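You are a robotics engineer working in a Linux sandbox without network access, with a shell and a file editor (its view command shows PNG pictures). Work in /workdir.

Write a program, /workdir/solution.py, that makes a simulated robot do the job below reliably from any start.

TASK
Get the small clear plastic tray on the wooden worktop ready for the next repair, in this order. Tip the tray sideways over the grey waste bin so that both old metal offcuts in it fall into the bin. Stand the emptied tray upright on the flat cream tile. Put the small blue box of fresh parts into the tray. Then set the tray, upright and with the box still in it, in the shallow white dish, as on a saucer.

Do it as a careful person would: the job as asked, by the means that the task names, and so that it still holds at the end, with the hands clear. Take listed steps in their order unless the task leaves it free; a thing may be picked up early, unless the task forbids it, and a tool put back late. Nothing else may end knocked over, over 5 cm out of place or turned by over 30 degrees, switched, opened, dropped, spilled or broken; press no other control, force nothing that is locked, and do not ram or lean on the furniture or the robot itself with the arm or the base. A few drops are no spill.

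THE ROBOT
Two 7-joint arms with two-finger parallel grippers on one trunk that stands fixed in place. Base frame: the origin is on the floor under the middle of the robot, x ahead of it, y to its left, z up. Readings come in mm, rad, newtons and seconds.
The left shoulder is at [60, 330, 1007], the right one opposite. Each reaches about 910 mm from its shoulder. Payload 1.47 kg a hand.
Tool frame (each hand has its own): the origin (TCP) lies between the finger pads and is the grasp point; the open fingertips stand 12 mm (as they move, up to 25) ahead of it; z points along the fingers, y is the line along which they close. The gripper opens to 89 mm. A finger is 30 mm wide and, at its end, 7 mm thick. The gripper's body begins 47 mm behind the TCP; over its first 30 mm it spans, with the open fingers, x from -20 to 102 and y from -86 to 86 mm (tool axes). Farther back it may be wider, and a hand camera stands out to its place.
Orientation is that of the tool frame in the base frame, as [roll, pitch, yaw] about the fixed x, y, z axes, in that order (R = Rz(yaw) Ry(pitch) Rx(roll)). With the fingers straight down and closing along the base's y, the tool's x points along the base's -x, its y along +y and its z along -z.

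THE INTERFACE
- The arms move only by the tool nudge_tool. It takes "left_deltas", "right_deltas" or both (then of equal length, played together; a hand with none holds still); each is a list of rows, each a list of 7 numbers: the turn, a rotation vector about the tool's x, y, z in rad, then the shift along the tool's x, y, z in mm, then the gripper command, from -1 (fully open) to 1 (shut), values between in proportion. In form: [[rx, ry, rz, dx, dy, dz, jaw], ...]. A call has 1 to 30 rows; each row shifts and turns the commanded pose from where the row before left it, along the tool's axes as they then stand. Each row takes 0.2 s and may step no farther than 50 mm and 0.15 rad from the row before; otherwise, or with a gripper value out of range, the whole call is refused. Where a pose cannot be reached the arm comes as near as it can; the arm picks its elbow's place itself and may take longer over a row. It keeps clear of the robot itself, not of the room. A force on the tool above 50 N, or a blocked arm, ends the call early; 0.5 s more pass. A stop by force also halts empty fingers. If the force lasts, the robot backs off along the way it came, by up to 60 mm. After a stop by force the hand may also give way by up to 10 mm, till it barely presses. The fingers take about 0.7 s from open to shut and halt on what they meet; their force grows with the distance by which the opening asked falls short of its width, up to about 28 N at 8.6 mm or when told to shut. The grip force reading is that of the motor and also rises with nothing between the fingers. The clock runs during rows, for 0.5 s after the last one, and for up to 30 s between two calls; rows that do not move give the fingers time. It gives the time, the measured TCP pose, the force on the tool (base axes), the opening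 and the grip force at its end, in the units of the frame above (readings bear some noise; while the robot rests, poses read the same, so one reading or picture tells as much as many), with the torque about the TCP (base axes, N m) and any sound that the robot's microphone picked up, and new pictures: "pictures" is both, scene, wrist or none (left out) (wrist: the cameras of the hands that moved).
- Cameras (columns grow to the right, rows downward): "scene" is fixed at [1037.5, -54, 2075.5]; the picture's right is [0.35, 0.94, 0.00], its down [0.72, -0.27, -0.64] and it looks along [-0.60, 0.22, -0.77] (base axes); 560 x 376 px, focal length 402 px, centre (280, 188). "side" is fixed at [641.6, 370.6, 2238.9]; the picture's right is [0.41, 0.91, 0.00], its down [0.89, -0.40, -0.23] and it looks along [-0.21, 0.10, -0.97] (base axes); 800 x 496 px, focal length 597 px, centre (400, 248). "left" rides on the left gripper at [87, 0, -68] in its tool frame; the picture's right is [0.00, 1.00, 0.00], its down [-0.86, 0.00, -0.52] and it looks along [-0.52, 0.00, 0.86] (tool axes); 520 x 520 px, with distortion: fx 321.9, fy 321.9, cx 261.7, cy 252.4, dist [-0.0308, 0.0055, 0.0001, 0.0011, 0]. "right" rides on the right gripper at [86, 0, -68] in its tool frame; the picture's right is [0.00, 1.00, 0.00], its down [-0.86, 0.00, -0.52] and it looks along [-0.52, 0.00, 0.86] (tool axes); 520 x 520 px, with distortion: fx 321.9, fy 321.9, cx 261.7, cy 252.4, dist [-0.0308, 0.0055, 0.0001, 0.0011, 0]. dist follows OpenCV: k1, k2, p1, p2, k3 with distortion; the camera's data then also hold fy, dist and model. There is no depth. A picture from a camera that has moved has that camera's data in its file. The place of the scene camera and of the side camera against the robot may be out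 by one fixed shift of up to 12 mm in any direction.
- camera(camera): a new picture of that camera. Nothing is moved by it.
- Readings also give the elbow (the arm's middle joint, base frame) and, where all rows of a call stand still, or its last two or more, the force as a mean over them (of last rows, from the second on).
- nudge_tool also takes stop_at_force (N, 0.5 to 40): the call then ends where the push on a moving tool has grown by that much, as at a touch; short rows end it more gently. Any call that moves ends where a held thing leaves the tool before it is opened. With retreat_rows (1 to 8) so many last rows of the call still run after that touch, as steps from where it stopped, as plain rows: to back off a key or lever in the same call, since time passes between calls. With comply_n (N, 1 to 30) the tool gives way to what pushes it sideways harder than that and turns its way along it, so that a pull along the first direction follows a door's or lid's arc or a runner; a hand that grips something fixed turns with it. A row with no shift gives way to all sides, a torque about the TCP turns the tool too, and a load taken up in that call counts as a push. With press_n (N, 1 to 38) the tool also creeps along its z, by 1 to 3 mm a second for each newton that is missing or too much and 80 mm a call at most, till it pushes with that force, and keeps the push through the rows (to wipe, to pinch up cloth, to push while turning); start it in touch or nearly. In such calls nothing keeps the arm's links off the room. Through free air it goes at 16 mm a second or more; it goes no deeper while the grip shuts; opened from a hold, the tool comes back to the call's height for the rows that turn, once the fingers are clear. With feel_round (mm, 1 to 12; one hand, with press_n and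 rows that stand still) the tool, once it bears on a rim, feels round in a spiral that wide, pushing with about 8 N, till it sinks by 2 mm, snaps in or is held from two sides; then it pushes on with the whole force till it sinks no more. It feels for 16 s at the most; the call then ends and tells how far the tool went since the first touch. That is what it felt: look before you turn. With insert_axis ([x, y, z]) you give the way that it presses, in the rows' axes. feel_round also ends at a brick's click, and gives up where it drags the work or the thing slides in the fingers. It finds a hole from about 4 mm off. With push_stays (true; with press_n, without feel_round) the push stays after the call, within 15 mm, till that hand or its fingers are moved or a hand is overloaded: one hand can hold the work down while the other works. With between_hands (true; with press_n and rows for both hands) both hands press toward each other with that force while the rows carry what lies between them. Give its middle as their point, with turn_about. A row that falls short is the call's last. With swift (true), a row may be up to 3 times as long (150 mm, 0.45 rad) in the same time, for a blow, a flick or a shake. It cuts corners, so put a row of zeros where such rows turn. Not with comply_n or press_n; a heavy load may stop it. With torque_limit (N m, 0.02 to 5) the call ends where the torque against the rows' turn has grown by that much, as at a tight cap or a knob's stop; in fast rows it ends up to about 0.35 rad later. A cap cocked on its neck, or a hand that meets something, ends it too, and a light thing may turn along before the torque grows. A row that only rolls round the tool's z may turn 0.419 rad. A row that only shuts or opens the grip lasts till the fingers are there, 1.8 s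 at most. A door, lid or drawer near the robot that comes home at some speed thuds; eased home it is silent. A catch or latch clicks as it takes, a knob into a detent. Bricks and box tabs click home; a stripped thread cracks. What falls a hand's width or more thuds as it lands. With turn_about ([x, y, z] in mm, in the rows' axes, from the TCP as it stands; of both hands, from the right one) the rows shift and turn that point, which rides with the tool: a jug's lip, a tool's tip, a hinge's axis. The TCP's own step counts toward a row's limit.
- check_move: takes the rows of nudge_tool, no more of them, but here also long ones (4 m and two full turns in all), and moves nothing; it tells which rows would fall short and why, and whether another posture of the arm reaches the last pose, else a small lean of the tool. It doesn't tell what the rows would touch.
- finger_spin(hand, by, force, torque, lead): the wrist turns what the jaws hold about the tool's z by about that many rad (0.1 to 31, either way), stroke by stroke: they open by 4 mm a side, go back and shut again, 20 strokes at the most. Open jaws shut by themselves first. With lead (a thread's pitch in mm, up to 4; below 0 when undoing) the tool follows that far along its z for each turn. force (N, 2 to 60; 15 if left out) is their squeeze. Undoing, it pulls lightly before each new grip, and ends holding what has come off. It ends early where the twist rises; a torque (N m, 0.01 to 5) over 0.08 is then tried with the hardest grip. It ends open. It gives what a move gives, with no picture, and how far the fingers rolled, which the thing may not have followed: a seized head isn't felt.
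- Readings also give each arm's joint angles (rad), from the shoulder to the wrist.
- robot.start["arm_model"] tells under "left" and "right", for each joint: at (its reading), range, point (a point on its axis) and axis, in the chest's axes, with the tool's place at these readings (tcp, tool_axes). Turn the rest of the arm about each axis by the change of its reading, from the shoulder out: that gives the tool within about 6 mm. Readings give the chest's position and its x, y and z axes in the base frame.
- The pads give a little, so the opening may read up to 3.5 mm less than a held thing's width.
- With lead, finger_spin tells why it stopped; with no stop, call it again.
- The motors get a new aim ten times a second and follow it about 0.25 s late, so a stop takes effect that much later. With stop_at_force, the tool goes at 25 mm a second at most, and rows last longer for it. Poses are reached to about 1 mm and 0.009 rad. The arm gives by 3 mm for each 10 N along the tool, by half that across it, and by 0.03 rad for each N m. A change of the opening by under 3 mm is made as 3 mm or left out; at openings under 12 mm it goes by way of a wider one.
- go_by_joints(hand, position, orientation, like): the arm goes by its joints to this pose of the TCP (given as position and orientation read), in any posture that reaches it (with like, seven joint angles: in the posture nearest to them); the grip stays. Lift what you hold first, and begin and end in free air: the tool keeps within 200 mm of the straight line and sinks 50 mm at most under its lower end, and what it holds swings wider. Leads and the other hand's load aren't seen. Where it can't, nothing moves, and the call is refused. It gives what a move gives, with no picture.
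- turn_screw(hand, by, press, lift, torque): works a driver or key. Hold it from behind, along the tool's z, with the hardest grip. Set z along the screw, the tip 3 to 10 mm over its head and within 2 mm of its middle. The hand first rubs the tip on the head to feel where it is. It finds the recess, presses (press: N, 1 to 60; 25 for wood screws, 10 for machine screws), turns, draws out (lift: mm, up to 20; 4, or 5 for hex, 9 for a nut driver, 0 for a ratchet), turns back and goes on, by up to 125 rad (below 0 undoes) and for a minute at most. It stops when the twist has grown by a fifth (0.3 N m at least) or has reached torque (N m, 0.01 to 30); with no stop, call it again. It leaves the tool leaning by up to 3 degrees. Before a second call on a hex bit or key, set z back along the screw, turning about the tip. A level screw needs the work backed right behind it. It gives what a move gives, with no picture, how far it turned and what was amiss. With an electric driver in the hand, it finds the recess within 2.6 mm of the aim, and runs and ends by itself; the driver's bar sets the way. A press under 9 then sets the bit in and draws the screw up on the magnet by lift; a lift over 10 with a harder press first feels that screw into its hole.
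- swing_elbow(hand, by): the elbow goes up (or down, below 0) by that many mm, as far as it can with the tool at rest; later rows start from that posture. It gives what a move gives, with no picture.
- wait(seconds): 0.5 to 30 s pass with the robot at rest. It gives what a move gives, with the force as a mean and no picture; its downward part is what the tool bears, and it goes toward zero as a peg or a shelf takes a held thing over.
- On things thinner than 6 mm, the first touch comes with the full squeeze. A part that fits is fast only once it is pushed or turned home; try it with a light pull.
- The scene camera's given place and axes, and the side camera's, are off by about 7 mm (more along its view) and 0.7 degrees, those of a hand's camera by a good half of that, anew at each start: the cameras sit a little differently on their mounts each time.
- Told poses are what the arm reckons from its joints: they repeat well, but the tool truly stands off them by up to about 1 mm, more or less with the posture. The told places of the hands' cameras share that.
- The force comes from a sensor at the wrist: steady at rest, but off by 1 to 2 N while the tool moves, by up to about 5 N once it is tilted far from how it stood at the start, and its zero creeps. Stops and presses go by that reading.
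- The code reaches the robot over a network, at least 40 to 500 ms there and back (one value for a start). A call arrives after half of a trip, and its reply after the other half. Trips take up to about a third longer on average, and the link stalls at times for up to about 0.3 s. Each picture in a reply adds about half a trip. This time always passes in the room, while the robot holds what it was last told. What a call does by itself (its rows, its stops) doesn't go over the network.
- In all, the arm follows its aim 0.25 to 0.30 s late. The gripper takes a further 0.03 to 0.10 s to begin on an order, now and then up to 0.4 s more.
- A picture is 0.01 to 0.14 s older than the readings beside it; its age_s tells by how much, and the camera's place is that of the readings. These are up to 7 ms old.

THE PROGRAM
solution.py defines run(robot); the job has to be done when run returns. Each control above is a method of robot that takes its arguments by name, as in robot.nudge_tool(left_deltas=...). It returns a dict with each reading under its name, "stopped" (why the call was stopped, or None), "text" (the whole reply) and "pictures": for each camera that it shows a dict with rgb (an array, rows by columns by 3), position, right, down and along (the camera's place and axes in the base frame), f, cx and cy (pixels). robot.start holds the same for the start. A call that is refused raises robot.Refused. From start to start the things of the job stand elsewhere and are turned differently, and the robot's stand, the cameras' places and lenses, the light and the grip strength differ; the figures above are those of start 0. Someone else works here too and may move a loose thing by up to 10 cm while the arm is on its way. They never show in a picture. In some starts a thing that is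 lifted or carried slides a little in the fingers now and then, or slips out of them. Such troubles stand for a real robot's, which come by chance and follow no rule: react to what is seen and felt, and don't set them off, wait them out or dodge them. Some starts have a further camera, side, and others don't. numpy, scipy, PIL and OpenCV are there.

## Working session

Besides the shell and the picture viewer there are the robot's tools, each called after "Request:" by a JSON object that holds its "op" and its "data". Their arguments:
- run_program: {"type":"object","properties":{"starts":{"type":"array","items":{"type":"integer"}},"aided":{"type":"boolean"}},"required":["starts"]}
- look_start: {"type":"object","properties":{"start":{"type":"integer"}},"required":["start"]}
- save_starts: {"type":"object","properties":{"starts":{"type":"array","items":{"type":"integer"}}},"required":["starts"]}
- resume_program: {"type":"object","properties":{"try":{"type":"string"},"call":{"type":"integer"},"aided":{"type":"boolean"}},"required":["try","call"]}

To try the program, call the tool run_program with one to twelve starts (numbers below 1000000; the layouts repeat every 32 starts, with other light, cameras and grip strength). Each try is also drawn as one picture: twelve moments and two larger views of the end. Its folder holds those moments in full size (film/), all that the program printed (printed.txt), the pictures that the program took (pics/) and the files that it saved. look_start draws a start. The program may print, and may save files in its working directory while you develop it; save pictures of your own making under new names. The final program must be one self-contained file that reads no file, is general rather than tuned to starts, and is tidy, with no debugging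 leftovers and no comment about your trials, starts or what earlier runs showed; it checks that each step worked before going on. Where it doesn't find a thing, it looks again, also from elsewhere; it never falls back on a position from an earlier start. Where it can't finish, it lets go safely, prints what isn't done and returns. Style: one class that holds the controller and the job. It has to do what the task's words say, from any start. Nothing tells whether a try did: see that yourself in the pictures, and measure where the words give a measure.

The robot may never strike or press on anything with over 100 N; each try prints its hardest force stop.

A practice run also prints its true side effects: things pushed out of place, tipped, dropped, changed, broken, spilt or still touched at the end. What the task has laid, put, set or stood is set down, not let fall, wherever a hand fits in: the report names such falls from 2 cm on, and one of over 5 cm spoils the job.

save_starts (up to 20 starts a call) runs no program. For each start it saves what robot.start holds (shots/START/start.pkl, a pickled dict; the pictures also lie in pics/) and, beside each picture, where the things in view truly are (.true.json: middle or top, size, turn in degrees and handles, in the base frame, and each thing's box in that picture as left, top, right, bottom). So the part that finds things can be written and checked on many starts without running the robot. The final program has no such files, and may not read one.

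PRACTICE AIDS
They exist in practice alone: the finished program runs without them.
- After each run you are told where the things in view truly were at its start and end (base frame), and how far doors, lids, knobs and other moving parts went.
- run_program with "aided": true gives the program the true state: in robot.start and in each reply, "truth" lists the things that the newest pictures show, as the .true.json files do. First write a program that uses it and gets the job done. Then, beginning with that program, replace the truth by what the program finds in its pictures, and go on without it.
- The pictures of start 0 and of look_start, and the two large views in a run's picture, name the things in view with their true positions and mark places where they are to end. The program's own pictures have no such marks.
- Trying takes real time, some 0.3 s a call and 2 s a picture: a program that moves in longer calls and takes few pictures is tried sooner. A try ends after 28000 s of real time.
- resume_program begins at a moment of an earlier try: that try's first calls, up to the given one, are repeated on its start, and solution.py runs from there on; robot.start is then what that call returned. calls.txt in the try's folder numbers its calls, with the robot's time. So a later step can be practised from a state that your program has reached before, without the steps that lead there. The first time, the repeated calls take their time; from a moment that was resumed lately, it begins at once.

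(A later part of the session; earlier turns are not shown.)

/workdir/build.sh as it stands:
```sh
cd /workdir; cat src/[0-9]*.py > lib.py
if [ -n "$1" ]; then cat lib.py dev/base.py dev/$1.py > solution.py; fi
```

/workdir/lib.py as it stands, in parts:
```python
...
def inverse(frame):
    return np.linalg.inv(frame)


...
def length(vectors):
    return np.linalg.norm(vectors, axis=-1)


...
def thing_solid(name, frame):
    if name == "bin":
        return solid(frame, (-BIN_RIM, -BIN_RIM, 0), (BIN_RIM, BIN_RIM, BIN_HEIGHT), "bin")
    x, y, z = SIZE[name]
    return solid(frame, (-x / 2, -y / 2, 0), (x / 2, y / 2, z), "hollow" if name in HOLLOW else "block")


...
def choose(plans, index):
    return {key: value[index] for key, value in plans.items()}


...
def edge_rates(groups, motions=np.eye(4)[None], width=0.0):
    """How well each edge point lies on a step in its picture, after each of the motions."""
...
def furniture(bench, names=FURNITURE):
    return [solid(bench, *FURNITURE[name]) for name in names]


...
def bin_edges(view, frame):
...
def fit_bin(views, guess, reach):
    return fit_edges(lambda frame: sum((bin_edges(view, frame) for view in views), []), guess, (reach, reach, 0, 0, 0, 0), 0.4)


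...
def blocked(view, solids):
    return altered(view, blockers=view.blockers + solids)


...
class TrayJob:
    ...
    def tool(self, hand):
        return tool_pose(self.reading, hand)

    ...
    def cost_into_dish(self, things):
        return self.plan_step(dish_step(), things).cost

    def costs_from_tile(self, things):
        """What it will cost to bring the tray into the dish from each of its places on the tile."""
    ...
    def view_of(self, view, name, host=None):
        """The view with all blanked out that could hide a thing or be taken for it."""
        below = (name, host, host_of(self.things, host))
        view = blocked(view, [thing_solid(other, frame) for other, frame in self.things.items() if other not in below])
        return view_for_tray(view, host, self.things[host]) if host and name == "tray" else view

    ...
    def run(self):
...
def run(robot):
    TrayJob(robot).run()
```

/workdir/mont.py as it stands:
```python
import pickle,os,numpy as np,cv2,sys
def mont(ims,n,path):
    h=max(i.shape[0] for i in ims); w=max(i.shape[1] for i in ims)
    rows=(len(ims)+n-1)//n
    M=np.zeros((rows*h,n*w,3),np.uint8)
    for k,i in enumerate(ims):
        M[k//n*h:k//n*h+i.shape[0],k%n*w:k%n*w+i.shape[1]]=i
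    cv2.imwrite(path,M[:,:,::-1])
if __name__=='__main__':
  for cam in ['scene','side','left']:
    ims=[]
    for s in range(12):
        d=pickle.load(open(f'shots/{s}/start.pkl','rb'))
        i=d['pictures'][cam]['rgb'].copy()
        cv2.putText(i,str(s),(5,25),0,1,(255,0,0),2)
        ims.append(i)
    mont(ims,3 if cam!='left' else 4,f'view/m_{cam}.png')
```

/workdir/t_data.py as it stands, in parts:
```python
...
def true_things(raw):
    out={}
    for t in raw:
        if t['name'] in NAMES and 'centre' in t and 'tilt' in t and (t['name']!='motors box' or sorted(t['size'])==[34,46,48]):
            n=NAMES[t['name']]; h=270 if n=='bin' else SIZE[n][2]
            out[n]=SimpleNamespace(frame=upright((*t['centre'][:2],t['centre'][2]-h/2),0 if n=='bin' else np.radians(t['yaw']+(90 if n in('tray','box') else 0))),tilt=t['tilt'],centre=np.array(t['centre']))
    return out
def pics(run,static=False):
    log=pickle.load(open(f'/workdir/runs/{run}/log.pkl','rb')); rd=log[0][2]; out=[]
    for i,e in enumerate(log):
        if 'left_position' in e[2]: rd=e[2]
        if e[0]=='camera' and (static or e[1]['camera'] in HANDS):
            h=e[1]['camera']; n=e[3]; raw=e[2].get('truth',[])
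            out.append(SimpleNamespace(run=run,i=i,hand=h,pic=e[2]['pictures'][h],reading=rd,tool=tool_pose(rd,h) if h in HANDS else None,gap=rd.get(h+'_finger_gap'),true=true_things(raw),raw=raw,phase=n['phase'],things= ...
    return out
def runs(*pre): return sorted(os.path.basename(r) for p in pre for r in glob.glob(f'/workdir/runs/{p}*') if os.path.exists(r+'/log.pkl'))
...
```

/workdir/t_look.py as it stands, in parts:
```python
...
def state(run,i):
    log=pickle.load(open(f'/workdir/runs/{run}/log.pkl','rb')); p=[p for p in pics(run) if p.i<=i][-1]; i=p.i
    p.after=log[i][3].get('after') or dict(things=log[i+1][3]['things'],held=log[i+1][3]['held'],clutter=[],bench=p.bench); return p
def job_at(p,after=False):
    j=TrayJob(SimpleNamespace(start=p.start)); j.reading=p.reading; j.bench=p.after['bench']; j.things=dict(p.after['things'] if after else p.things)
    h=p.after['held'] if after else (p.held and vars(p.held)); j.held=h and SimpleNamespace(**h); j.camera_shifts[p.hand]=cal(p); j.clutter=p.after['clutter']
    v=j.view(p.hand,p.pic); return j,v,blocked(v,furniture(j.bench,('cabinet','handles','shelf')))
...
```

```bash
cd /workdir; export OMP_NUM_THREADS=1 OPENBLAS_NUM_THREADS=1; grep -n 'DROPS =\|SPANS\|TIPS =\|RELEASE =\|ABOVE =' -A0 src/20_arm.py | head; cat > t_width.py <<'E'
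from t_look import *
import lib
from multiprocessing import Pool
orig=lib.grips_for
def one(run):
    P=[p for p in pics(run) if p.held and p.held.name=='tray' and p.held.load is not None]
    if not P: return ''
    first=P[0]; i=[p.i for p in pics(run) if p.i<first.i][-1]
    p=state(run,i); j,_,_=job_at(p,True); out=[]
    for only in ('w','p'):
        def g(name,pour):
            G=orig(name,pour); return choose(G,(G['width']>10)==(only=='w'))
        lib.grips_for=g
        out+= [round(float(j.cost_into_dish(j.things)),1), round(float(j.costs_from_tile(j.things).min()),1)]
    return f"{run[:3]}_{run[9:]} L{int(run[9:])%32} used w{first.held.width:.0f} width {out[:2]} pinch {out[2:]}"
if __name__=='__main__':
    for l in sorted(Pool(2).map(one,runs(*sys.argv[1:])),key=lambda l:l.split('used')[-1]): print(l)
E
time python t_width.py 027 022 021
```

```text
166:ABOVE, RELEASE = 42.0, 9.0
--
168:TIPS = {"tray": 2.0, "dish": 3.0, "box": 17.0}
--
171:SPANS = {"pour": ((14, 76, 0),), "tray": ((0, 76, 0), (7, 76, 0.6), (14, 76, 1.8)), "box": ((0, 76, 0), (11, 62, 4))}
--
173:DROPS = np.array([0.0, 13.0])
--
327:            holds += [(heading, -back * ahead, width, gap, cost) for back, gap, cost in SPANS["pour" if pour else name]]

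022_60 L28 used w3 width [30.0, 30.0] pinch [4.4, 4.0]
021_53 L21 used w3 width [30.0, 30.0] pinch [4.5, 4.1]
022_59 L27 used w3 width [30.0, 30.0] pinch [4.6, 4.2]
022_66 L2 used w3 width [30.0, 30.0] pinch [4.6, 4.2]
022_67 L3 used w3 width [30.0, 30.0] pinch [4.6, 4.3]
027_74 L10 used w3 width [30.0, 30.0] pinch [4.7, 4.1]
027_78 L14 used w3 width [30.0, 30.0] pinch [4.7, 4.1]
027_76 L12 used w3 width [30.0, 30.0] pinch [4.7, 4.2]
021_46 L14 used w3 width [30.0, 30.0] pinch [4.8, 4.1]
021_55 L23 used w3 width [30.0, 30.0] pinch [4.9, 30.0]
027_80 L16 used w3 width [30.0, 30.0] pinch [4.9, 4.3]
027_70 L6 used w3 width [30.0, 30.0] pinch [4.9, 4.4]
022_51 L19 used w3 width [30.0, 30.0] pinch [5.0, 4.2]
021_47 L15 used w3 width [30.0, 30.0] pinch [5.4, 4.0]
021_50 L18 used w3 width [30.0, 30.0] pinch [5.7, 4.4]
027_79 L15 used w3 width [30.0, 30.0] pinch [6.0, 4.1]
022_57 L25 used w3 width [30.0, 30.0] pinch [6.1, 5.7]
021_48 L16 used w3 width [30.0, 30.0] pinch [7.1, 30.0]
027_77 L13 used w60 width [2.9, 0.9] pinch [30.0, 30.0]
027_72 L8 used w60 width [2.9, 0.9] pinch [30.0, 7.6]
021_49 L17 used w60 width [3.0, 0.8] pinch [30.0, 5.1]
027_69 L5 used w60 width [3.1, 1.4] pinch [30.0, 30.0]
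027_71 L7 used w60 width [3.2, 1.2] pinch [30.0, 30.0]
027_75 L11 used w60 width [3.3, 1.4] pinch [30.0, 30.0]
022_58 L26 used w60 width [3.3, 2.0] pinch [30.0, 5.0]
021_52 L20 used w60 width [3.5, 1.8] pinch [30.0, 30.0]
022_62 L30 used w60 width [3.5, 1.8] pinch [30.0, 30.0]
021_56 L24 used w60 width [3.5, 1.9] pinch [30.0, 30.0]
021_32 L0 used w60 width [3.5, 1.9] pinch [7.3, 8.9]
027_73 L9 used w60 width [3.6, 1.7] pinch [30.0, 30.0]
022_65 L1 used w60 width [3.8, 1.6] pinch [30.0, 30.0]
022_64 L0 used w60 width [3.8, 2.1] pinch [30.0, 30.0]
021_54 L22 used w60 width [3.9, 2.3] pinch [30.0, 4.2]
022_68 L4 used w60 width [4.3, 1.5] pinch [30.0, 6.9]
022_61 L29 used w60 width [4.7, 3.8] pinch [30.0, 30.0]
real	0m31.847s
user	0m56.934s
sys	0m0.830s
```

```bash
cd /workdir; sh build.sh; wc lib.py; python - <<'E'
import ast,re,collections
s=open('lib.py').read(); t=ast.parse(s)
L=[len(l) for l in s.split('\n')]; print({k:sum(x>k for x in L) for k in (100,110,120,125,130)})
names=collections.Counter(re.findall(r'[A-Za-z_]\w*',s))
defs=[n.name for n in ast.walk(t) if isinstance(n,(ast.FunctionDef,ast.ClassDef))]+[x.id for n in t.body if isinstance(n,ast.Assign) for x in ast.walk(n.targets[0]) if isinstance(x,ast.Name)]
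print('once',[d for d in defs if names[d]<2]); print('classes',[n.name for n in ast.walk(t) if isinstance(n,ast.ClassDef)])
for f in ast.walk(t):
    if isinstance(f,ast.FunctionDef):
        st={x.id for x in ast.walk(f) if isinstance(x,ast.Name) and isinstance(x.ctx,ast.Store)}|{a.arg for a in f.args.args}
        ld={x.id for x in ast.walk(f) if isinstance(x,ast.Name) and isinstance(x.ctx,ast.Load)}
        if st-ld-{'_','self'}: print(f.name,st-ld)
print('no doc',[f.name for f in ast.walk(t) if isinstance(f,ast.FunctionDef) and not ast.get_docstring(f) and f.end_lineno-f.lineno>5])
E
sed -n '1,/^def grips_for/p' src/20_arm.py
```

```text
  1961  12615 102016 lib.py
{100: 222, 110: 101, 120: 26, 125: 10, 130: 4}
once ['__init__']
classes ['TrayJob']
follow {'z'}
plan_look {'shown'}
no doc ['hand_spheres', 'link_poses', 'hand_room', 'room', 'project', 'fit_bench', 'bin_edges', 'attempt', 'attempt', 'scores', 'model', '__init__', 'work', 'run']

# ----------------------------------------------------------------------------- arm and hand

GAP_OPEN = 88.8
# Chains of spheres over the right arm's links, from the shoulder with all joints at zero:
# (joint that carries it, radius, points). The left arm is its mirror image.
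LINKS = (
    (0, 52, ((0, 0, -200), (0, 0, 0))),
    (1, 45, ((0, 75, 0), (0, 75, 110), (0, 0, 110), (0, 0, 180))),
    (2, 44, ((20, 15, 230), (52, 35, 293), (52, -60, 293))),
    (3, 44, ((15, -70, 335), (-25, -72, 378), (-25, 0, 378), (-25, 0, 480))),
    (4, 39, ((-25, -25, 515), (-25, -55, 560), (-25, -52, 635))),
    (5, 41, ((-25, 15, 635), (-101, 0, 632), (-101, 0, 700))),
    (5, 38, ((-60, 3, 655), (-60, 3, 656))),
    (5, 25, ((-118, 0, 618), (-118, 0, 619))),
)
# Spheres (x, y, z, radius) over the hand's body and camera, in the tool frame.
PALM = np.array([(90, 0, -78, 21), (60, 0, -103, 9), (-37, 0, -89, 22), (-37, 0, -107, 22), (0, 0, -165, 39),
                 (5, 0, -69, 25)] + [(x, side * y, z, radius) for side in (-1, 1) for x, y, z, radius in (
                     (5, 27, -70, 25), (-10, 40, -57, 10), (20, 40, -57, 10), (2, 18, -100, 33),
                     (0, 11, -133, 37), (0, 45, -158, 12))], float)
# Spheres over a finger, from the middle of its pad's end.
FINGER = np.array([(x, 3.5, -3, 3.5) for x in (-12, 0, 12)]
                  + [(x, 6, z, 6) for x in (-9.5, 9.5) for z in (-14, -26, -38)] + [(0, 6, -50, 13)], float)
# Joint ranges narrower than the arm's own keep it off the stretched and the folded postures.
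EASY_LOW = np.array([-2.9, -1.6, -2.9, 0.35, -2.9, -1.3, -2.9])
EASY_HIGH = np.array([2.9, 1.6, 2.9, 2.52, 2.9, 2.7, 2.9])


def fingertip(gap):
    """How far the fingertips stand ahead of the TCP: the fingers swing on 55 mm links."""
    return np.sqrt(55 ** 2 - (gap / 2 - 9) ** 2) - 30


def hand_spheres(gaps):
    gaps = np.asarray(gaps, float)
    finger = FINGER + np.column_stack([0 * gaps, gaps / 2, fingertip(gaps), 0 * gaps])[:, None]
    known = (0, 13, 45, 71, 89)
    knuckle = np.column_stack([0 * gaps, np.interp(gaps, known, (43, 50, 62, 71, 76)),
                               np.interp(gaps, known, (-43, -44, -48, -57, -65)), 0 * gaps + 10])[:, None]
    finger = np.concatenate([finger, knuckle, (knuckle + finger[:, -1:]) / 2], 1)
    return np.concatenate([np.tile(PALM, (len(gaps), 1, 1)), finger, finger * (1, -1, 1, 1)], 1)


def hand_solids(tool, gap):
    """Blocks around what the hand's camera sees of the hand."""
    tip, blocks = fingertip(gap), [((-20, -55, -150), (31, 55, -45))]
    for low, high in (((-16.5, gap / 2 - 1, tip - 50), (16.5, gap / 2 + 14, tip + 1.5)),
                      ((-14, gap / 2 - 6, -85), (14, gap / 2 + 45, tip - 40))):
        blocks += [(low, high), ((low[0], -high[1], low[2]), (high[0], -low[1], high[2]))]
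    return [solid(tool, *block) for block in blocks]


def tool_pose(reading, hand):
    return pose(reading[hand + "_position"], Rotation.from_euler("xyz", reading[hand + "_orientation"]).as_rotvec())


def camera_pose(picture):
    axes = np.column_stack([picture["right"], picture["down"], picture["along"]])
    return pose(picture["position"], Rotation.from_matrix(axes).as_rotvec())


def make_arm(start, hand):
    """The arm's joint axes, tool and body spheres in the base frame, with all joints at zero."""
    model = start["arm_model"][hand]
    chest = pose(start["chest position"])
    chest[:3, :3] = np.transpose(start["chest axes"])
    axes = np.array(model["axis"]) @ chest[:3, :3].T
    arm = SimpleNamespace(hand=hand, axes=axes / length(axes)[:, None], points=transform(chest, model["point"]))
    undo = link_poses(arm, -np.array([model["at"]]))[0]
    arm.axes = (undo[:, :3, :3] @ arm.axes[..., None])[..., 0]
    arm.points = transform(undo, arm.points[:, None])[:, 0]
    tool_turn = Rotation.from_matrix(np.transpose(model["tool_axes"])).as_rotvec()
    arm.tool = undo[6] @ chest @ pose(model["tcp"], tool_turn)
    mirror = (1, -1 if hand == "left" else 1, 1)
    spheres = []
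    for joint, radius, chain in LINKS:
        chain = np.array(chain) * mirror + arm.points[0]
        spheres.append((joint, *chain[0], radius))
        for first, last in zip(chain, chain[1:]):
            count = int(round(length(last - first) / 42))
            spheres += [(joint, *point, radius) for point in np.linspace(first, last, count + 1)[1:]]
    spheres = np.array(spheres)
    arm.carrier, arm.centres, arm.radii = spheres[:, 0].astype(int), spheres[:, 1:4], spheres[:, 4]
    arm.rest = np.array(start[hand + "_joint angles"])
    arm.visited = [arm.rest]
    arm.camera = inverse(tool_pose(start, hand)) @ camera_pose(start["pictures"][hand])
    return arm


def link_poses(arm, joints):
    links = np.zeros((len(joints), 7, 4, 4))
    cross = np.cross(np.eye(3), arm.axes[:, None])
    sine, cosine = np.sin(joints)[..., None, None], np.cos(joints)[..., None, None]
    links[..., :3, :3] = np.eye(3) + sine * cross + (1 - cosine) * (cross @ cross)
    links[..., :3, 3] = arm.points - (links[..., :3, :3] * arm.points[:, None]).sum(-1)
    links[..., 3, 3] = 1
    for joint in range(1, 7):
        links[:, joint] = links[:, joint - 1] @ links[:, joint]
    return links


def arm_centres(arm, links):
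    return np.concatenate([transform(links[:, joint], arm.centres[arm.carrier == joint]) for joint in range(6)], 1)


def same_posture(arm, first, second):
    centres = arm_centres(arm, link_poses(arm, np.array([first, second])))
    return length(centres[0] - centres[1]).max() < 35 and np.abs(first - second)[4:].max() < 0.5


def solve_joints(arm, goals, joints, rounds):
    """Least joint motion toward the tool poses, as the arm itself moves; and which were reached."""
    for last in np.arange(rounds + 1) == rounds:
        links = link_poses(arm, joints)
        tools = links[:, 6] @ arm.tool
        twist = np.cross(tools[:, :3, :3], goals[..., :3, :3], axis=-2).sum(-1) / 2
        error = np.concatenate([(goals[..., :3, 3] - tools[:, :3, 3]) / 300, twist], 1)
        if last:
            facing = (tools[:, :3, :3] * goals[..., :3, :3]).sum((1, 2)) > 2
            return joints, facing & (length(error) < 0.004)
        axes = (links[..., :3, :3] * arm.axes[:, None]).sum(-1)
        pivots = (links[..., :3, :3] * arm.points[:, None]).sum(-1) + links[..., :3, 3]
        columns = np.concatenate([np.cross(axes, tools[:, None, :3, 3] - pivots) / 300, axes], 2)
        damping = np.eye(6) * (1e-4 + 0.02 * length(error) ** 2)[:, None, None]
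        step = (columns @ np.linalg.solve(np.swapaxes(columns, 1, 2) @ columns + damping, error[..., None]))[..., 0]
        step *= np.minimum(1, 0.5 / (np.abs(step).max(1, keepdims=True) + 1e-9))
        joints = np.clip(joints + step, EASY_LOW, EASY_HIGH)


def rows_through(start, goals, step):
    """Rows without their gripper command that lead through the poses, starting and ending gently."""
    poses = np.array([start, *goals])
    shifts, turns = difference(poses[:-1], poses[1:])
    marks = np.concatenate([[0], np.cumsum(np.maximum(length(shifts), 300 * length(turns)) / step + 1e-6)])
    speeds = np.ones(int(marks[-1]) + 2)
    speeds[[0, -1]] = 0.5
    places = np.concatenate([[0], np.cumsum(speeds)]) * marks[-1] / speeds.sum()
    legs = np.clip(np.searchsorted(marks, places) - 1, 0, len(goals) - 1)
    shares = ((places - marks[legs]) / np.diff(marks)[legs])[:, None]
    poses = shifted(turned(poses[legs], shares * turns[legs]), shares * shifts[legs])
    shifts, turns = difference(np.eye(4), inverse(poses[:-1]) @ poses[1:])
    return np.hstack([turns, shifts])


def arm_solids(arm, joints):
    """Blocks around an arm that stands still."""
    links = link_poses(arm, np.array([joints]))
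    hand = hand_spheres([GAP_OPEN])[0]
    centres = np.concatenate([arm_centres(arm, links)[0], transform(links[0, 6] @ arm.tool, hand[:, :3])])
    radii = np.concatenate([arm.radii, hand[:, 3]])[:, None]
    groups = np.concatenate([arm.carrier, np.full(len(hand), 6)])
    return [solid(np.eye(4), (centres - radii)[part].min(0), (centres + radii)[part].max(0))
            for part in (groups <= 1, (groups == 2) | (groups == 3), (groups == 4) | (groups == 5), groups == 6)]


# ---------------------------------------------------------------------------------- planning
#
# Ways of moving are weighed many at a time. A set of plans is a dict of arrays with one row for
# each plan: its joints, tool pose, finger gap and cost so far, the poses it has passed ("path"),
# and, where it has to do with a thing, the tool's pose in that thing's frame ("grip").
#
# Room is the distance from obstacles, stretched for the parts that are meant to work near
# small things, so that one limit serves for the arm, the hand and the fingers.

ABOVE, RELEASE = 42.0, 9.0
# How high over a thing's foot the fingertips hold it; on the box they stay over the tray's rim.
TIPS = {"tray": 2.0, "dish": 3.0, "box": 17.0}
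# Grips across a thing's width: how far back from its middle, the opening on the way in, and the cost.
# A thing is best balanced when taken at its middle, but for a pour the tray is taken nearer to one end.
SPANS = {"pour": ((14, 76, 0),), "tray": ((0, 76, 0), (7, 76, 0.6), (14, 76, 1.8)), "box": ((0, 76, 0), (11, 62, 4))}
# How far over its place a thing may be let go where the fingers have no room to open lower down.
DROPS = np.array([0.0, 13.0])
POUR_TILTS = np.radians((0, 45, 90, 130))


def choose(plans, index):
    return {key: value[index] for key, value in plans.items()}


def count(plans):
    return len(plans["cost"])


def repeat(plans, times):
    return choose(plans, np.repeat(np.arange(count(plans)), times))


def cheapest(plans, number, per=None, each=3):
    """The cheapest plans; with per, only so many of those that share that field's value."""
    plans = choose(plans, np.argsort(plans["cost"]))
    if per and count(plans):
        order = np.argsort(plans[per], kind="stable")
        rank = np.arange(len(order)) - np.searchsorted(plans[per][order], plans[per][order])
        plans = choose(plans, np.sort(order[rank < each]))
    return choose(plans, slice(number))


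def promising(plans, number, random):
    """A draw of so many plans that favours the cheap ones but keeps their variety."""
    return choose(plans, np.argsort(plans["cost"] - random.gumbel(0, 1.5, count(plans)))[:number])


def refine(attempt, plans, knobs, random, budget):
    """The cheapest results of attempt(plans), which reads so many numbers from -1 to 1 in their field "knobs".

    The knobs are set at random first, and then to values near those that did well.
    """
    sources = np.resize(np.argsort(plans["cost"]), 2 * budget * bool(count(plans)))
    settings, best = random.uniform(-1, 1, (len(sources), knobs)), None
    for spread in (0.3, 0.15, None):
        results = attempt({**choose(plans, sources), "knobs": settings, "source": sources})
        best = results if best is None else {key: np.concatenate([best[key], results[key]]) for key in best}
        best = cheapest(best, budget, "source")
        if not spread or not count(best):
            return best
        parents = np.resize(np.arange(min(count(best), 25)), budget // 2)
        sources = best["source"][parents]
        settings = np.clip(best["knobs"][parents] + random.normal(0, spread, (len(parents), knobs)), -1, 1)


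def hand_room(world, tools, gaps, grips=None, held=None):
    centres, radii = transform(tools, hand_spheres(gaps)[..., :3]), hand_spheres([0])[0, :, 3]
    stretch = np.where(radii < 7, 6.0, 2.5)
    if held:
        x, y, z = SIZE[held]
        corners = grid(np.linspace(2 - x / 2, x / 2 - 2, 4), np.linspace(2 - y / 2, y / 2 - 2, 3), (7, z - 2))
        centres = np.concatenate([centres, transform(tools @ inverse(grips), corners)], 1)
        radii, stretch = np.append(radii, np.full(len(corners), 2)), np.append(stretch, np.full(len(corners), 6))
    tall, low = (distance(solids, centres) - radii for solids in (world.tall, world.low))
    return (stretch * np.minimum(tall / 2, low)).min(1)


def room(arm, world, joints, gaps, grips=None, held=None):
    links = link_poses(arm, joints)
    tools, centres = links[:, 6] @ arm.tool, arm_centres(arm, links)
    moving = arm.carrier >= 2
    tall, low = (distance(solids, centres[:, moving]) - arm.radii[moving] for solids in (world.tall, world.low))
    palm = np.vstack([PALM[:6], (0, 0, -10, 60)])
    others = arm.carrier <= 3
    own = length(transform(tools, palm[:, :3])[:, :, None] - centres[:, None, others]) - palm[:, 3:] - arm.radii[others]
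    camera = length(transform(tools, palm[:1, :3]) - centres[:, arm.carrier == 4]) - palm[0, 3] - 39
    return np.minimum.reduce([tall.min(1), 1.5 * low.min(1), own.min((1, 2)) - 15, camera.min(1),
                              hand_room(world, tools, gaps, grips, held)])


def strain(joints, space):
    """What it costs to stand so near to obstacles and to the ends of the joints' ranges."""
    slack = np.minimum(joints - EASY_LOW, EASY_HIGH - joints).min(1)
    return (20 / np.maximum(space, 1)) ** 2 + 1.5 * ramp(slack, 0.35, 0)


def in_range(arm, tools):
    return length(tools[:, :3, 3] - 247 * tools[:, :3, 2] - arm.points[0]) < 720


def find_postures(arm, world, plans, random):
    """The plans with joints that put the tool at its pose clear of everything, in several postures each."""
    plans = choose(plans, in_range(arm, plans["tool"]))
    plans = choose(plans, hand_room(world, plans["tool"], plans["gap"]) > world.least)
    plans = repeat(plans, min(700 // max(count(plans), 1) + 6, 60))
    seeds = random.normal((0, 0.3, 0, 1.6, 0, 0.7, 0), (0.6, 0.4, 0.6, 0.4, 1.0, 0.8, 1.5), (count(plans), 7))
    toward = plans["tool"][:, :3, 3] - arm.points[0]
    seeds[:, 0] += np.arctan2(toward[:, 1], toward[:, 0]) * arm.axes[0, 2]
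    plans["joints"], reached = solve_joints(arm, plans["tool"], np.clip(seeds, EASY_LOW, EASY_HIGH), 22)
    plans = choose(plans, reached)
    space = room(arm, world, plans["joints"], plans["gap"])
    plans["worst"] = strain(plans["joints"], space)
    plans["cost"] = plans["cost"] + plans["worst"] + 0.1 * (plans["joints"][:, [0, 2, 4]] ** 2).sum(1)
    plans["path"] = plans["tool"][:, None]
    return choose(plans, space > world.least)


def follow(arm, world, plans, goals, held=None):
    """The plans that can go on straight to their goal poses, as they stand there.

    What is held should stay over the worktop, where a fall does least harm.
    """
    goals = np.broadcast_to(goals, plans["tool"].shape)
    shift, turn = difference(plans["tool"], goals)
    steps = np.ceil(np.maximum(length(shift) / 22, length(turn) / 0.1) + 1e-6)
    joints, worst, risk = plans["joints"].copy(), np.zeros(count(plans)), np.zeros(count(plans))
    alive = np.ones(count(plans), bool)
    for step in itertools.count(1):
        on = np.flatnonzero(alive & (steps >= step))
        if not len(on):
            break
        share = (step / steps[on])[:, None]
        tools = shifted(turned(plans["tool"][on], share * turn[on]), share * shift[on])
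        moved, reached = solve_joints(arm, tools, joints[on], 3)
        space = room(arm, world, moved, plans["gap"][on], plans["grip"][on], held)
        jump = np.abs(moved - joints[on]).max(1)
        worst[on] = np.maximum(worst[on], strain(moved, space) + 3 * ramp(jump, 0.15, 0.4))
        alive[on], joints[on] = reached & (space > world.least) & (jump < 0.4), moved
        if held:
            x, y, z = transform(inverse(world.bench), tools[:, :3, 3]).T
            risk[on] += 0.25 * ramp(np.minimum(x, y), 45, -15)
    cost = plans["cost"] + np.maximum(worst - plans["worst"], 0) + 0.1 * worst + 0.02 * steps + risk
    worst = np.maximum(worst, plans["worst"])
    path = np.concatenate([plans["path"], goals[:, None]], 1)
    return choose({**plans, "joints": joints, "tool": goals, "cost": cost, "worst": worst, "path": path}, alive)


def travel(arm, world, plans, key, held):
    """The plans that can reach the poses in their field key, over a point that their first four knobs set."""
    shift, turn = difference(plans["tool"], plans[key])
    knobs = plans["knobs"]
    share = np.clip(0.5 - shift[:, 2:] / 400 + 0.5 * knobs[:, :1], 0, 1)
    offset = share * shift + 110 * knobs[:, 1:4] * np.abs(knobs[:, 1:4])
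    offset[:, 2] = np.maximum(shift[:, 2], 0) + 70 * knobs[:, 3] ** 3
    plans = follow(arm, world, plans, shifted(turned(plans["tool"], share * turn), offset), held)
    return follow(arm, world, plans, plans[key], held)


def grips_for(name, pour):
```

```bash
cd /workdir; sed -n '/^def plan_pour/,$p' src/20_arm.py; cat src/30_see.py; awk 'length>120{print FILENAME":"FNR": "length}' src/*.py | tr '\n' ' '
```

```text
def plan_pour(arm, world, plans, bin_frame, random, budget):
    """The plans that can bring the tray over the bin, tip it over sideways and right it again.

    Held across its width, it tips toward a corner away from the hand, so that the offcuts fall
    clear of the fingers. A pinched wall is the shallower hold, and costs more.
    """
    def attempt(plans):
        grips, pinched = plans["grip"], plans["width"] < 2 * WALL
        roll, first, last, x, y, rise, lift = plans["knobs"][:, 4:].T
        side = np.where(pinched, -np.sign((grips[:, :2, 3] * grips[:, :2, 1]).sum(1)), np.sign(roll))
        spout = np.arctan2(grips[:, 1, 1], grips[:, 0, 1]) + np.pi / 2 - side * (0.7 + np.abs(roll) * (0.3 + 0.6 * pinched))
        lips = np.column_stack([40 * np.cos(spout), 36 * np.sin(spout), 0 * spout + SIZE["tray"][2]])
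        tipped = pose(turn=np.outer(POUR_TILTS, (0, 1, 0))) @ (inverse(upright(lips, spout)) @ grips)[:, None]
        first = bearing + 1.1 * first - yaw_of(tipped[:, 0])
        last = bearing + 1.1 * last - np.arctan2(tipped[:, -1, 1, 2], tipped[:, -1, 0, 2])
        share = POUR_TILTS / POUR_TILTS[-1]
        heights = BIN_HEIGHT + np.outer(65 + 30 * lift, 1 - share) + np.outer(90 + 80 * rise, share)
        places = bin_frame[:3, 3] + 25 * np.column_stack([x, y, 0 * x])[:, None] + heights[..., None] * UP
        plans["pour"] = upright(places, first[:, None] + np.outer(wrap(last - first), share)) @ tipped
        plans["level"], full = plans["pour"][:, 0], plans["pour"][:, -1]
        plans["cost"] = plans["cost"] + rise + 0.3 * np.hypot(x, y) + 2.5 * pinched
        plans = choose(plans, in_range(arm, plans["level"]) & in_range(arm, full))
        plans = choose(plans, hand_room(world, plans["pour"][:, -1], plans["gap"], plans["grip"], "tray") > 2 * world.least)
        plans = travel(arm, world, plans, "level", "tray")
        for stage in (1, 2, 3, 2, 1, 0):
            plans = follow(arm, world, plans, plans["pour"][:, stage], "tray")
        return plans

    bearing = np.arctan2(*(bin_frame[:3, 3] - arm.points[0])[1::-1])
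    return refine(attempt, plans, 11, random, budget)


def plan_look(arm, world, points, weights, random):
    """Plans whose camera looks down on the points, cheaper for the weight of those that it shows."""
    number = 250
    aims = pose(random.choice(points, number, p=weights / weights.sum()), random.normal(0, 0.3, (number, 3)) * (1, 1, 0))
    cameras = aims @ upright((0, 0, 0), random.uniform(-np.pi, np.pi, number)) @ pose(turn=(np.pi - 0.2, 0, 0))
    tools = drawn_back(cameras, random.uniform(280, 480, number)) @ inverse(arm.camera)
    plans = find_postures(arm, world, {"tool": tools, "gap": np.full(number, GAP_OPEN), "cost": np.zeros(number)}, random)
    plans = promising(plans, 100, random)
    plans["shown"] = in_sight(arm, plans["tool"], points)
    for shown, camera in zip(plans["shown"], plans["tool"] @ arm.camera):
        shown &= ~hidden(world.tall, camera[:3, 3], points)
    plans["cost"] = plans["cost"] - 20 * plans["shown"] @ weights / weights.sum()
    return cheapest(plans, 1)


def plan_route(arm, world, start, goal, gap, random):
    """Postures that lead from start to goal by straight moves of the joints, or None.

    Free routes are grown from both ends toward earlier and random postures until two of them meet.
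    """
    def effort(first, last):
        return np.abs(last - first) @ (1, 1, 0.5, 0.7, 0.3, 0.3, 0.15)

    def clearance(postures):
        return room(arm, world, postures, np.full(len(postures), gap))

    def extend(routes):
        ends = np.array([postures[-1] for _, postures in routes])
        nearest = effort(ends, vias[:, None]).argmin(1)
        space = clearance(np.linspace(ends[nearest], vias, 24, axis=1).reshape(-1, 7)).reshape(len(vias), -1)
        costs = effort(ends[nearest], vias) + ((30 / np.maximum(space, 1)) ** 2).mean(1) + np.where(space.min(1) > least, 0, np.inf)
        return [(routes[index][0] + cost, routes[index][1] + [via]) for index, cost, via in zip(nearest, costs, vias)]

    least = min(2 * world.least, clearance(np.array([start, goal])).min() - 2)
    outward, homeward, vias = [(0, [start])], [(0, [goal])], goal[None]
    for _ in range(14):
        out, home = extend(outward), extend(homeward)
        best = np.argmin([first[0] + second[0] for first, second in zip(out, home)])
        if out[best][0] + home[best][0] < np.inf:
            return out[best][1][1:] + home[best][1][-2::-1]
        outward, homeward = ([route for route in routes if route[0] < np.inf] for routes in (outward + out, homeward + home))
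        between = start + np.clip(random.uniform(-0.3, 1.3, (300, 1)), 0, 1) * (goal - start)
        beside = [random.choice([postures[-1] for _, postures in routes], 100) for routes in (outward, homeward)]
        vias = np.concatenate([between, *beside])
        vias += random.normal((0, -1, 0, 0, 0, 0, 0), 1.2, vias.shape) * random.uniform(0.05, 0.5, (len(vias), 1))
        vias = np.vstack([arm.visited[-60:], random.permutation(np.clip(vias, EASY_LOW, EASY_HIGH))])
        vias = np.vstack([goal, vias[clearance(vias) > least + world.least][:250]])
    return None

# ---------------------------------------------------------------------------------- pictures

def make_view(picture):
    """A picture as maps of tint (0 on wood, lower toward blue) and log brightness, with its camera."""
    rgb = cv2.GaussianBlur(np.asarray(picture["rgb"], np.float32), (0, 0), 0.8) + 6
    warmth, light = np.log(rgb[..., 0] / rgb[..., 2]), np.log(rgb.mean(2))
    wooden = (warmth > 0.5) & (warmth < 1.1) & (light > 3.5)
    for _ in range(3):
        wood = np.median(warmth[wooden]) if wooden.sum() > 500 else 0.65
        wooden = (np.abs(warmth - wood) < 0.15) & (light > 3.5)
    wood_light = np.median(light[wooden]) if wooden.sum() > 500 else np.median(light)
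    return SimpleNamespace(camera=camera_pose(picture), focal=np.array([picture["f"], picture.get("fy", picture["f"])]),
                           centre=np.array([picture["cx"], picture["cy"]]) - 0.5,
                           dist=picture.get("dist", np.zeros(5)), blockers=[], bench=None, tray_only=False,
                           maps=np.dstack([warmth - wood, light - wood_light]).astype(np.float32))


def project(view, points):
    local = transform(inverse(view.camera), points)
    depth = np.maximum(local[..., 2], 1e-3)
    x, y = np.clip(local[..., 0] / depth, -2, 2), np.clip(local[..., 1] / depth, -2, 2)
    k1, k2, p1, p2, k3 = view.dist
    square = x * x + y * y
    gain = 1 + square * (k1 + square * (k2 + square * k3))
    bent = np.stack([x * gain + 2 * p1 * x * y + p2 * (square + 2 * x * x),
                     y * gain + 2 * p2 * x * y + p1 * (square + 2 * y * y)], -1)
    return (bent * view.focal + view.centre).astype(np.float32)


def sample(view, points):
    """Tint and brightness where the picture shows these points (rows by columns by 3); NaN outside it."""
    return cv2.remap(view.maps, project(view, points), None, cv2.INTER_LINEAR,
                     borderMode=cv2.BORDER_CONSTANT, borderValue=(np.nan, np.nan))


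def ramp(values, zero, one):
    return np.clip((values - zero) / (one - zero), 0, 1)


def plan_view(view, frame, xs, ys, height, blockers=()):
    """The picture laid onto a level plane of the frame; NaN where it shows something else."""
    points = transform(frame, grid(xs, ys, [height])).reshape(len(xs), len(ys), 3)
    maps = sample(view, points)
    maps[hidden(blockers, view.camera[:3, 3], points)] = np.nan
    return maps[..., 0], maps[..., 1]


def correlate(evidence, pattern):
    return cv2.filter2D(np.nan_to_num(evidence).astype(np.float32), -1, pattern.astype(np.float32),
                        borderType=cv2.BORDER_CONSTANT)


def across(points, along, outward, eye):
    """Directions that cross an edge as the eye sees it, on its outward side."""
    normals = np.cross(along, points - eye)
    return normals * (np.sign((normals * outward).sum(-1)) / length(normals))[..., None]


def outline(body, eye, spacing):
    """Points on the outline of a block as the eye sees it, and outward directions across it."""
    eye = transform(body.back, [eye])[0]
    points, normals = [np.zeros((0, 3))], [np.zeros((0, 3))]
    for axis, first, second in itertools.product(range(3), (-1, 1), (-1, 1)):
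        a, b, reach = (axis + 1) % 3, (axis + 2) % 3, body.half[axis]
        if (first * eye[a] > body.half[a]) != (second * eye[b] > body.half[b]):
            middle = np.zeros(3)
            middle[[a, b]] = first * body.half[a], second * body.half[b]
            span = 2 * reach * length((middle - eye)[[a, b]]) / length(middle - eye)
            edge = middle + np.outer(np.linspace(-reach, reach, int(span / spacing) + 2)[1:-1], np.eye(3)[axis])
            points.append(edge)
            normals.append(across(edge, np.eye(3)[axis], edge, eye))
    return transform(body.frame, np.concatenate(points)), np.concatenate(normals) @ body.frame[:3, :3].T


def edges(view, points, normals, rate, blockers=(), band=0.0):
    """Edge points that a view shows, with the rule that rates the step from inside to outside.

    The step is taken over a band of the given width that lies outside the points.
    """
    eye, band = view.camera[:3, 3], np.broadcast_to(band, len(points))[:, None]
    shown = np.ones(len(points), bool)
    for probes in (points - 2 * normals, points + (band + 2) * normals) if len(points) else ():
        shown &= ~hidden([*blockers, *view.blockers], eye, probes) & ~np.isnan(sample(view, probes[None])[0, :, 0])
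    return SimpleNamespace(view=view, points=points[shown], normals=normals[shown], band=band[shown], rate=rate,
                           pixel=length(points[shown] - eye)[:, None] / view.focal[0])


def rule(tint, light):
    """Rates a step by how much warmer and brighter it goes, from -1 to 1."""
    return lambda step: np.tanh(tint * step[..., 0] + light * step[..., 1])


TO_WARMER, TO_COOLER, TO_BRIGHTER = rule(2.9, 0), rule(-2.9, 0), rule(0, 1.25)
# The way out from a pale thing on wood, from the tray on something pale, and from within a wall to its lit top.
OFF_PALE, OFF_RIM, ONTO_RIM = rule(2.5, -1), rule(7, -3), rule(0, 5)


def any_step(step):
    return np.tanh(np.hypot(step[..., 0], step[..., 1]) / 0.3)


def edge_rates(groups, motions=np.eye(4)[None], width=0.0):
    """How well each edge point lies on a step in its picture, after each of the motions."""
    rates = [np.zeros((len(motions), 0))]
    for group in groups:
        if len(group.points):
            reach = np.maximum(1.3 * group.pixel, width)
            inner, outer = (sample(group.view, transform(motions, group.points + offset * group.normals))
                            for offset in (-reach, group.band + reach))
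            rates.append(np.nan_to_num(group.rate(outer - inner)))
    return np.hstack(rates)


def fit_edges(model, guess, spans, finest=0.1):
    """The pose near the guess whose model edges fit best; where they tell nothing, it keeps to the guess.

    model(pose) gives the edges; spans tells how far to search along and about the pose's own axes.
    """
    spans = np.array(spans, float)
    steps = grid(*[np.linspace(-1, 1, 7 if np.count_nonzero(spans) < 4 else 5) if span else [0] for span in spans])
    found, shares, scale = guess, np.zeros(6), 1.0
    while scale * spans.max() > 1.5 * finest:
        tried = shares + scale * steps
        trials = guess @ pose((tried * spans)[:, :3], (tried * spans)[:, 3:])
        rates = edge_rates(model(found), trials @ inverse(found), max(0.25 * scale * spans.max(), 0.7))
        best = (rates.sum(1) - 3 * length(tried) ** 2).argmax()
        found, shares, scale = trials[best], tried[best], scale / 2
    return found


def furniture(bench, names=FURNITURE):
    return [solid(bench, *FURNITURE[name]) for name in names]


def search_bench(views, random):
    """The bench's pose, roughly: where its wood and its blue cabinet explain the colours best."""
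    eyes, rays, tints = [], [], []
    for view in views:
        rows, columns = view.maps.shape[:2]
        pixels = grid(np.linspace(8, columns - 8, 26), np.linspace(8, rows - 8, 20))
        local = np.column_stack([(pixels - view.centre) / view.focal, np.ones(len(pixels))])
        rays.append(local @ view.camera[:3, :3].T)
        eyes.append(np.tile(view.camera[:3, 3], (len(pixels), 1)))
        tints.append(sample(view, (eyes[-1] + 500 * rays[-1])[None])[0, :, 0])
    eyes, rays, tints = (np.concatenate(parts) for parts in (eyes, rays, tints))
    wood, blue = np.nan_to_num(ramp(np.abs(tints), 0.3, 0.15)), np.nan_to_num(ramp(tints, -0.75, -0.9))

    def benches(trials):
        return upright(trials * (1, 1, 0) + WORKTOP_Z * UP, trials[:, 2]) @ pose(-WORK_MIDDLE)

    def scores(trials):
        back = inverse(benches(trials))
        start = transform(back, eyes).astype(np.float32)
        along = (rays @ np.swapaxes(back[:, :3, :3], 1, 2)).astype(np.float32)
        top, shelf, cabinet = (entry(*FURNITURE[name], start, along) for name in ("worktop", "shelf", "cabinet"))
        planks = np.minimum(top, shelf)
        return (planks < cabinet) @ (2.5 * wood - 0.5 - blue) + (cabinet < planks) @ (4 * blue - 0.3 - 0.5 * wood)

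    trials = random.uniform((100, -900, -np.pi), (1000, 900, np.pi), (5000, 3))
    for spread in (80, 50, 30, 20, 12, 8):
        rated = np.concatenate([scores(part) for part in np.array_split(trials, len(trials) // 100)])
        best = trials[np.argsort(-rated)[:int(spread / 2)]]
        trials = np.concatenate([best, random.choice(best, 600) + random.normal(0, spread, (600, 3)) * (1, 1, 0.002)])
    return benches(best[:1])[0]


def fit_bench(views, guess, reach):
    def model(bench):
        groups = []
        for view, name in itertools.product(views, ("worktop", "shelf", "cabinet")):
            body, = furniture(bench, [name])
            others = furniture(bench, {"worktop", "shelf", "cabinet", "handles"} - {name})
            points, normals = outline(body, view.camera[:3, 3], 8 if name == "cabinet" else 20)
            near = transform(inverse(bench), points)[:, 0] < 900
            rate = TO_WARMER if name == "cabinet" else TO_COOLER
            groups.append(edges(view, points[near], normals[near], rate, others))
        return groups

    middle = pose(WORK_MIDDLE)
    found = fit_edges(lambda frame: model(frame @ inverse(middle)), guess @ middle, (reach, reach, 0, 0, 0, reach / 500), 0.4)
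    return found @ inverse(middle)


def search_bin(views, bench):
    """The bin's pose, roughly: where a dull grey cone stands on the worktop."""
    cell, score = 5, 0
    xs, ys, span = np.arange(-200, 800, cell), np.arange(-200, 700, cell), np.arange(-160, 161, cell)
    radius = np.hypot(*np.meshgrid(span, span))
    for view, share in itertools.product(views, (0, 0.5, 1)):
        tint, light = plan_view(view, bench, xs, ys, share * BIN_HEIGHT, view.blockers)
        grey = ramp(tint, -0.35, -0.5) * ramp(tint, -0.95, -0.8) * ramp(light, 0.6, 0.3)
        beyond = radius - BIN_FOOT - share * (BIN_RIM - BIN_FOOT)
        score = score + correlate(grey - 0.5 * ramp(tint, -0.35, -0.2), (beyond < 0) - 0.6 * (np.abs(beyond - 20) < 20))
    score[(xs < 50) | (xs > 500)] = score[:, (ys < 50) | (ys > 520)] = -np.inf
    i, j = np.unravel_index(score.argmax(), score.shape)
    return bench @ pose((xs[i], ys[j], 0))


def bin_edges(view, frame):
    angles = np.linspace(0, 2 * np.pi, 90, endpoint=False)
    ring = np.column_stack([np.cos(angles), np.sin(angles), 0 * angles])
    foot, top = frame[:3, 3] + BIN_FOOT * ring, frame[:3, 3] + BIN_RIM * ring + BIN_HEIGHT * UP
    facing = ((view.camera[:3, 3] - foot) * (ring - UP * (BIN_RIM - BIN_FOOT) / BIN_HEIGHT)).sum(1) > 0
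    sides = [edges(view, np.linspace(foot[i], top[i], 25), np.tile(ring[i], (25, 1)), any_step)
             for i in np.flatnonzero(facing != np.roll(facing, 1))]
    return [edges(view, top, ring, any_step), edges(view, foot[facing], ring[facing], TO_WARMER), *sides]


def fit_bin(views, guess, reach):
    return fit_edges(lambda frame: sum((bin_edges(view, frame) for view in views), []), guess, (reach, reach, 0, 0, 0, 0), 0.4)
src/20_arm.py:448: 124 src/20_arm.py:460: 124 src/20_arm.py:473: 121 src/20_arm.py:476: 122 src/20_arm.py:500: 132 src/20_arm.py:510: 125 src/30_see.py:181: 126 src/30_see.py:211: 127 src/32_find.py:16: 121 src/32_find.py:27: 133 src/32_find.py:35: 138 src/32_find.py:75: 128 src/32_find.py:152: 126 src/32_find.py:170: 129 src/32_find.py:269: 123 src/32_find.py:280: 125 src/32_find.py:307: 124 src/32_find.py:323: 121 src/40_steps.py:37: 123 src/40_steps.py:57: 126 src/40_steps.py:74: 121 src/40_steps.py:78: 133 src/50_job.py:104: 125 src/50_job.py:204: 121 src/50_job.py:206: 123 src/55_look.py:116: 121 
```

```bash
cd /workdir; export OMP_NUM_THREADS=1 OPENBLAS_NUM_THREADS=1; python - <<'E'
import glob,re,numpy as np,collections
c=collections.defaultdict(list); n=0
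for f in sorted(glob.glob('runs/0[12]*/dev.txt')):
    n+=1; tot=collections.defaultdict(float)
    for m in re.finditer(r'\[(\d+)\] MOVED (\w+) (\[.*?\]) y\S+ -> (\[.*?\]) y\S+ (\w+)',open(f).read()):
        tot[m[2]]+=np.linalg.norm(np.subtract(eval(m[3]),eval(m[4])))
    for k,v in tot.items():
        if v>25: c[k].append(f.split('/')[1].replace('start','')+f':{v:.0f}')
print(n); [print(k,v) for k,v in c.items()]
E
cat t_bin.py | head -40
```

```text
118
dish ['015_21:298']
box ['015_26:59', '015_27:274', '017_34:95', '021_51:60', '021_53:74', '025_48:93', '025_57:30', '026_48:77']
from t_data import *
for r in runs(*sys.argv[1:]):
    log=pickle.load(open(f'runs/{r}/log.pkl','rb')); last=None; out=[]
    for i,e in enumerate(log):
        for t in e[2].get('truth',[]):
            if t['name']=='waste bin' and 'centre' in t:
                c=(*t['centre'],t.get('tilt'))
                if last and length(np.subtract(c[:3],last[:3]))>1.5: out.append(f"{i} {e[0][:5]} {e[3]['phase']} {np.subtract(c,last)}")
                last=c
    if out: print(r,*out,sep=' | ')
```

```bash
cd /workdir; export OMP_NUM_THREADS=1 OPENBLAS_NUM_THREADS=1; cat > t_bintrack.py <<'E'
from t_look import *
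from multiprocessing import Pool
def merit(v,F): return edge_rates(bin_edges(v,F)[:1],width=2).sum(), edge_rates(bin_edges(v,F)[:1]).size
def over(run):
    P=[p for p in pics(run) if p.held and p.held.name=='tray' and p.phase=='pour' and not p.emptied]
    return P[:2]
def prep(p):
    v=view_of(p); F=p.tool@inverse(p.held.grip)
    return blocked(v,[thing_solid('tray',F)]+furniture(p.bench,('cabinet','handles','shelf')))
def one(run):
    out=[]
    for k,p in enumerate(over(run)):
        v=prep(p); B=p.things['bin']; T=true_things(p.start['truth'])['bin'].frame
        s=fit_bin([v],B,25); out.append((run[:3]+'_'+run[9:],p.i,k,*np.round(merit(v,s),1),round(length((B-T)[:2,3])),round(length((s-T)[:2,3]))))
    return out
if __name__=='__main__':
    R=sum(Pool(2).map(one,runs(*sys.argv[1:])),[])
    for k in (0,1): print(k,*[f'{r[0]}:{r[1]} {r[3]:.0f}/{r[4]:.0f} e{r[5]}>{r[6]}' for r in R if r[2]==k],sep='; ')
E
python t_bintrack.py 027 022
```

```text
0; 022_51:19 3/5 e2>6; 022_57:20 12/14 e5>2; 022_58:18 30/33 e3>1; 022_59:21 16/19 e6>0; 022_60:25 0/0 e2>2; 022_61:19 7/14 e3>4; 022_62:20 0/0 e8>7; 022_64:44 23/27 e5>2; 022_65:47 40/50 e6>2; 022_66:46 0/0 e5>6; 022_67:21 21/23 e7>2; 022_68:52 21/24 e3>5; 027_69:21 28/46 e1>1; 027_70:45 0/0 e5>2; 027_71:43 0/0 e1>5; 027_72:19 38/48 e1>2; 027_73:23 17/20 e2>3; 027_74:21 8/11 e6>3; 027_75:23 34/44 e4>2; 027_76:20 0/0 e2>2; 027_77:21 16/19 e1>4; 027_78:20 24/31 e2>4; 027_79:26 28/35 e4>0; 027_80:47 15/17 e4>3
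1; 022_51:21 45/53 e2>1; 022_57:22 39/46 e5>3; 022_58:20 38/47 e3>2; 022_59:23 30/35 e6>0; 022_60:27 48/55 e2>3; 022_61:21 35/38 e3>2; 022_62:22 32/35 e8>2; 022_64:46 53/68 e5>2; 022_65:49 38/40 e6>0; 022_66:48 44/56 e5>1; 022_67:23 42/49 e7>3; 022_68:54 39/42 e3>1; 027_69:23 43/52 e1>2; 027_70:47 50/59 e5>1; 027_71:45 20/21 e1>2; 027_72:21 45/57 e1>4; 027_73:25 52/63 e2>2; 027_74:23 49/55 e6>2; 027_75:25 36/39 e4>2; 027_76:22 38/49 e2>3; 027_77:23 46/65 e1>1; 027_78:22 35/40 e2>4; 027_79:28 33/40 e4>1; 027_80:49 45/56 e4>3
```

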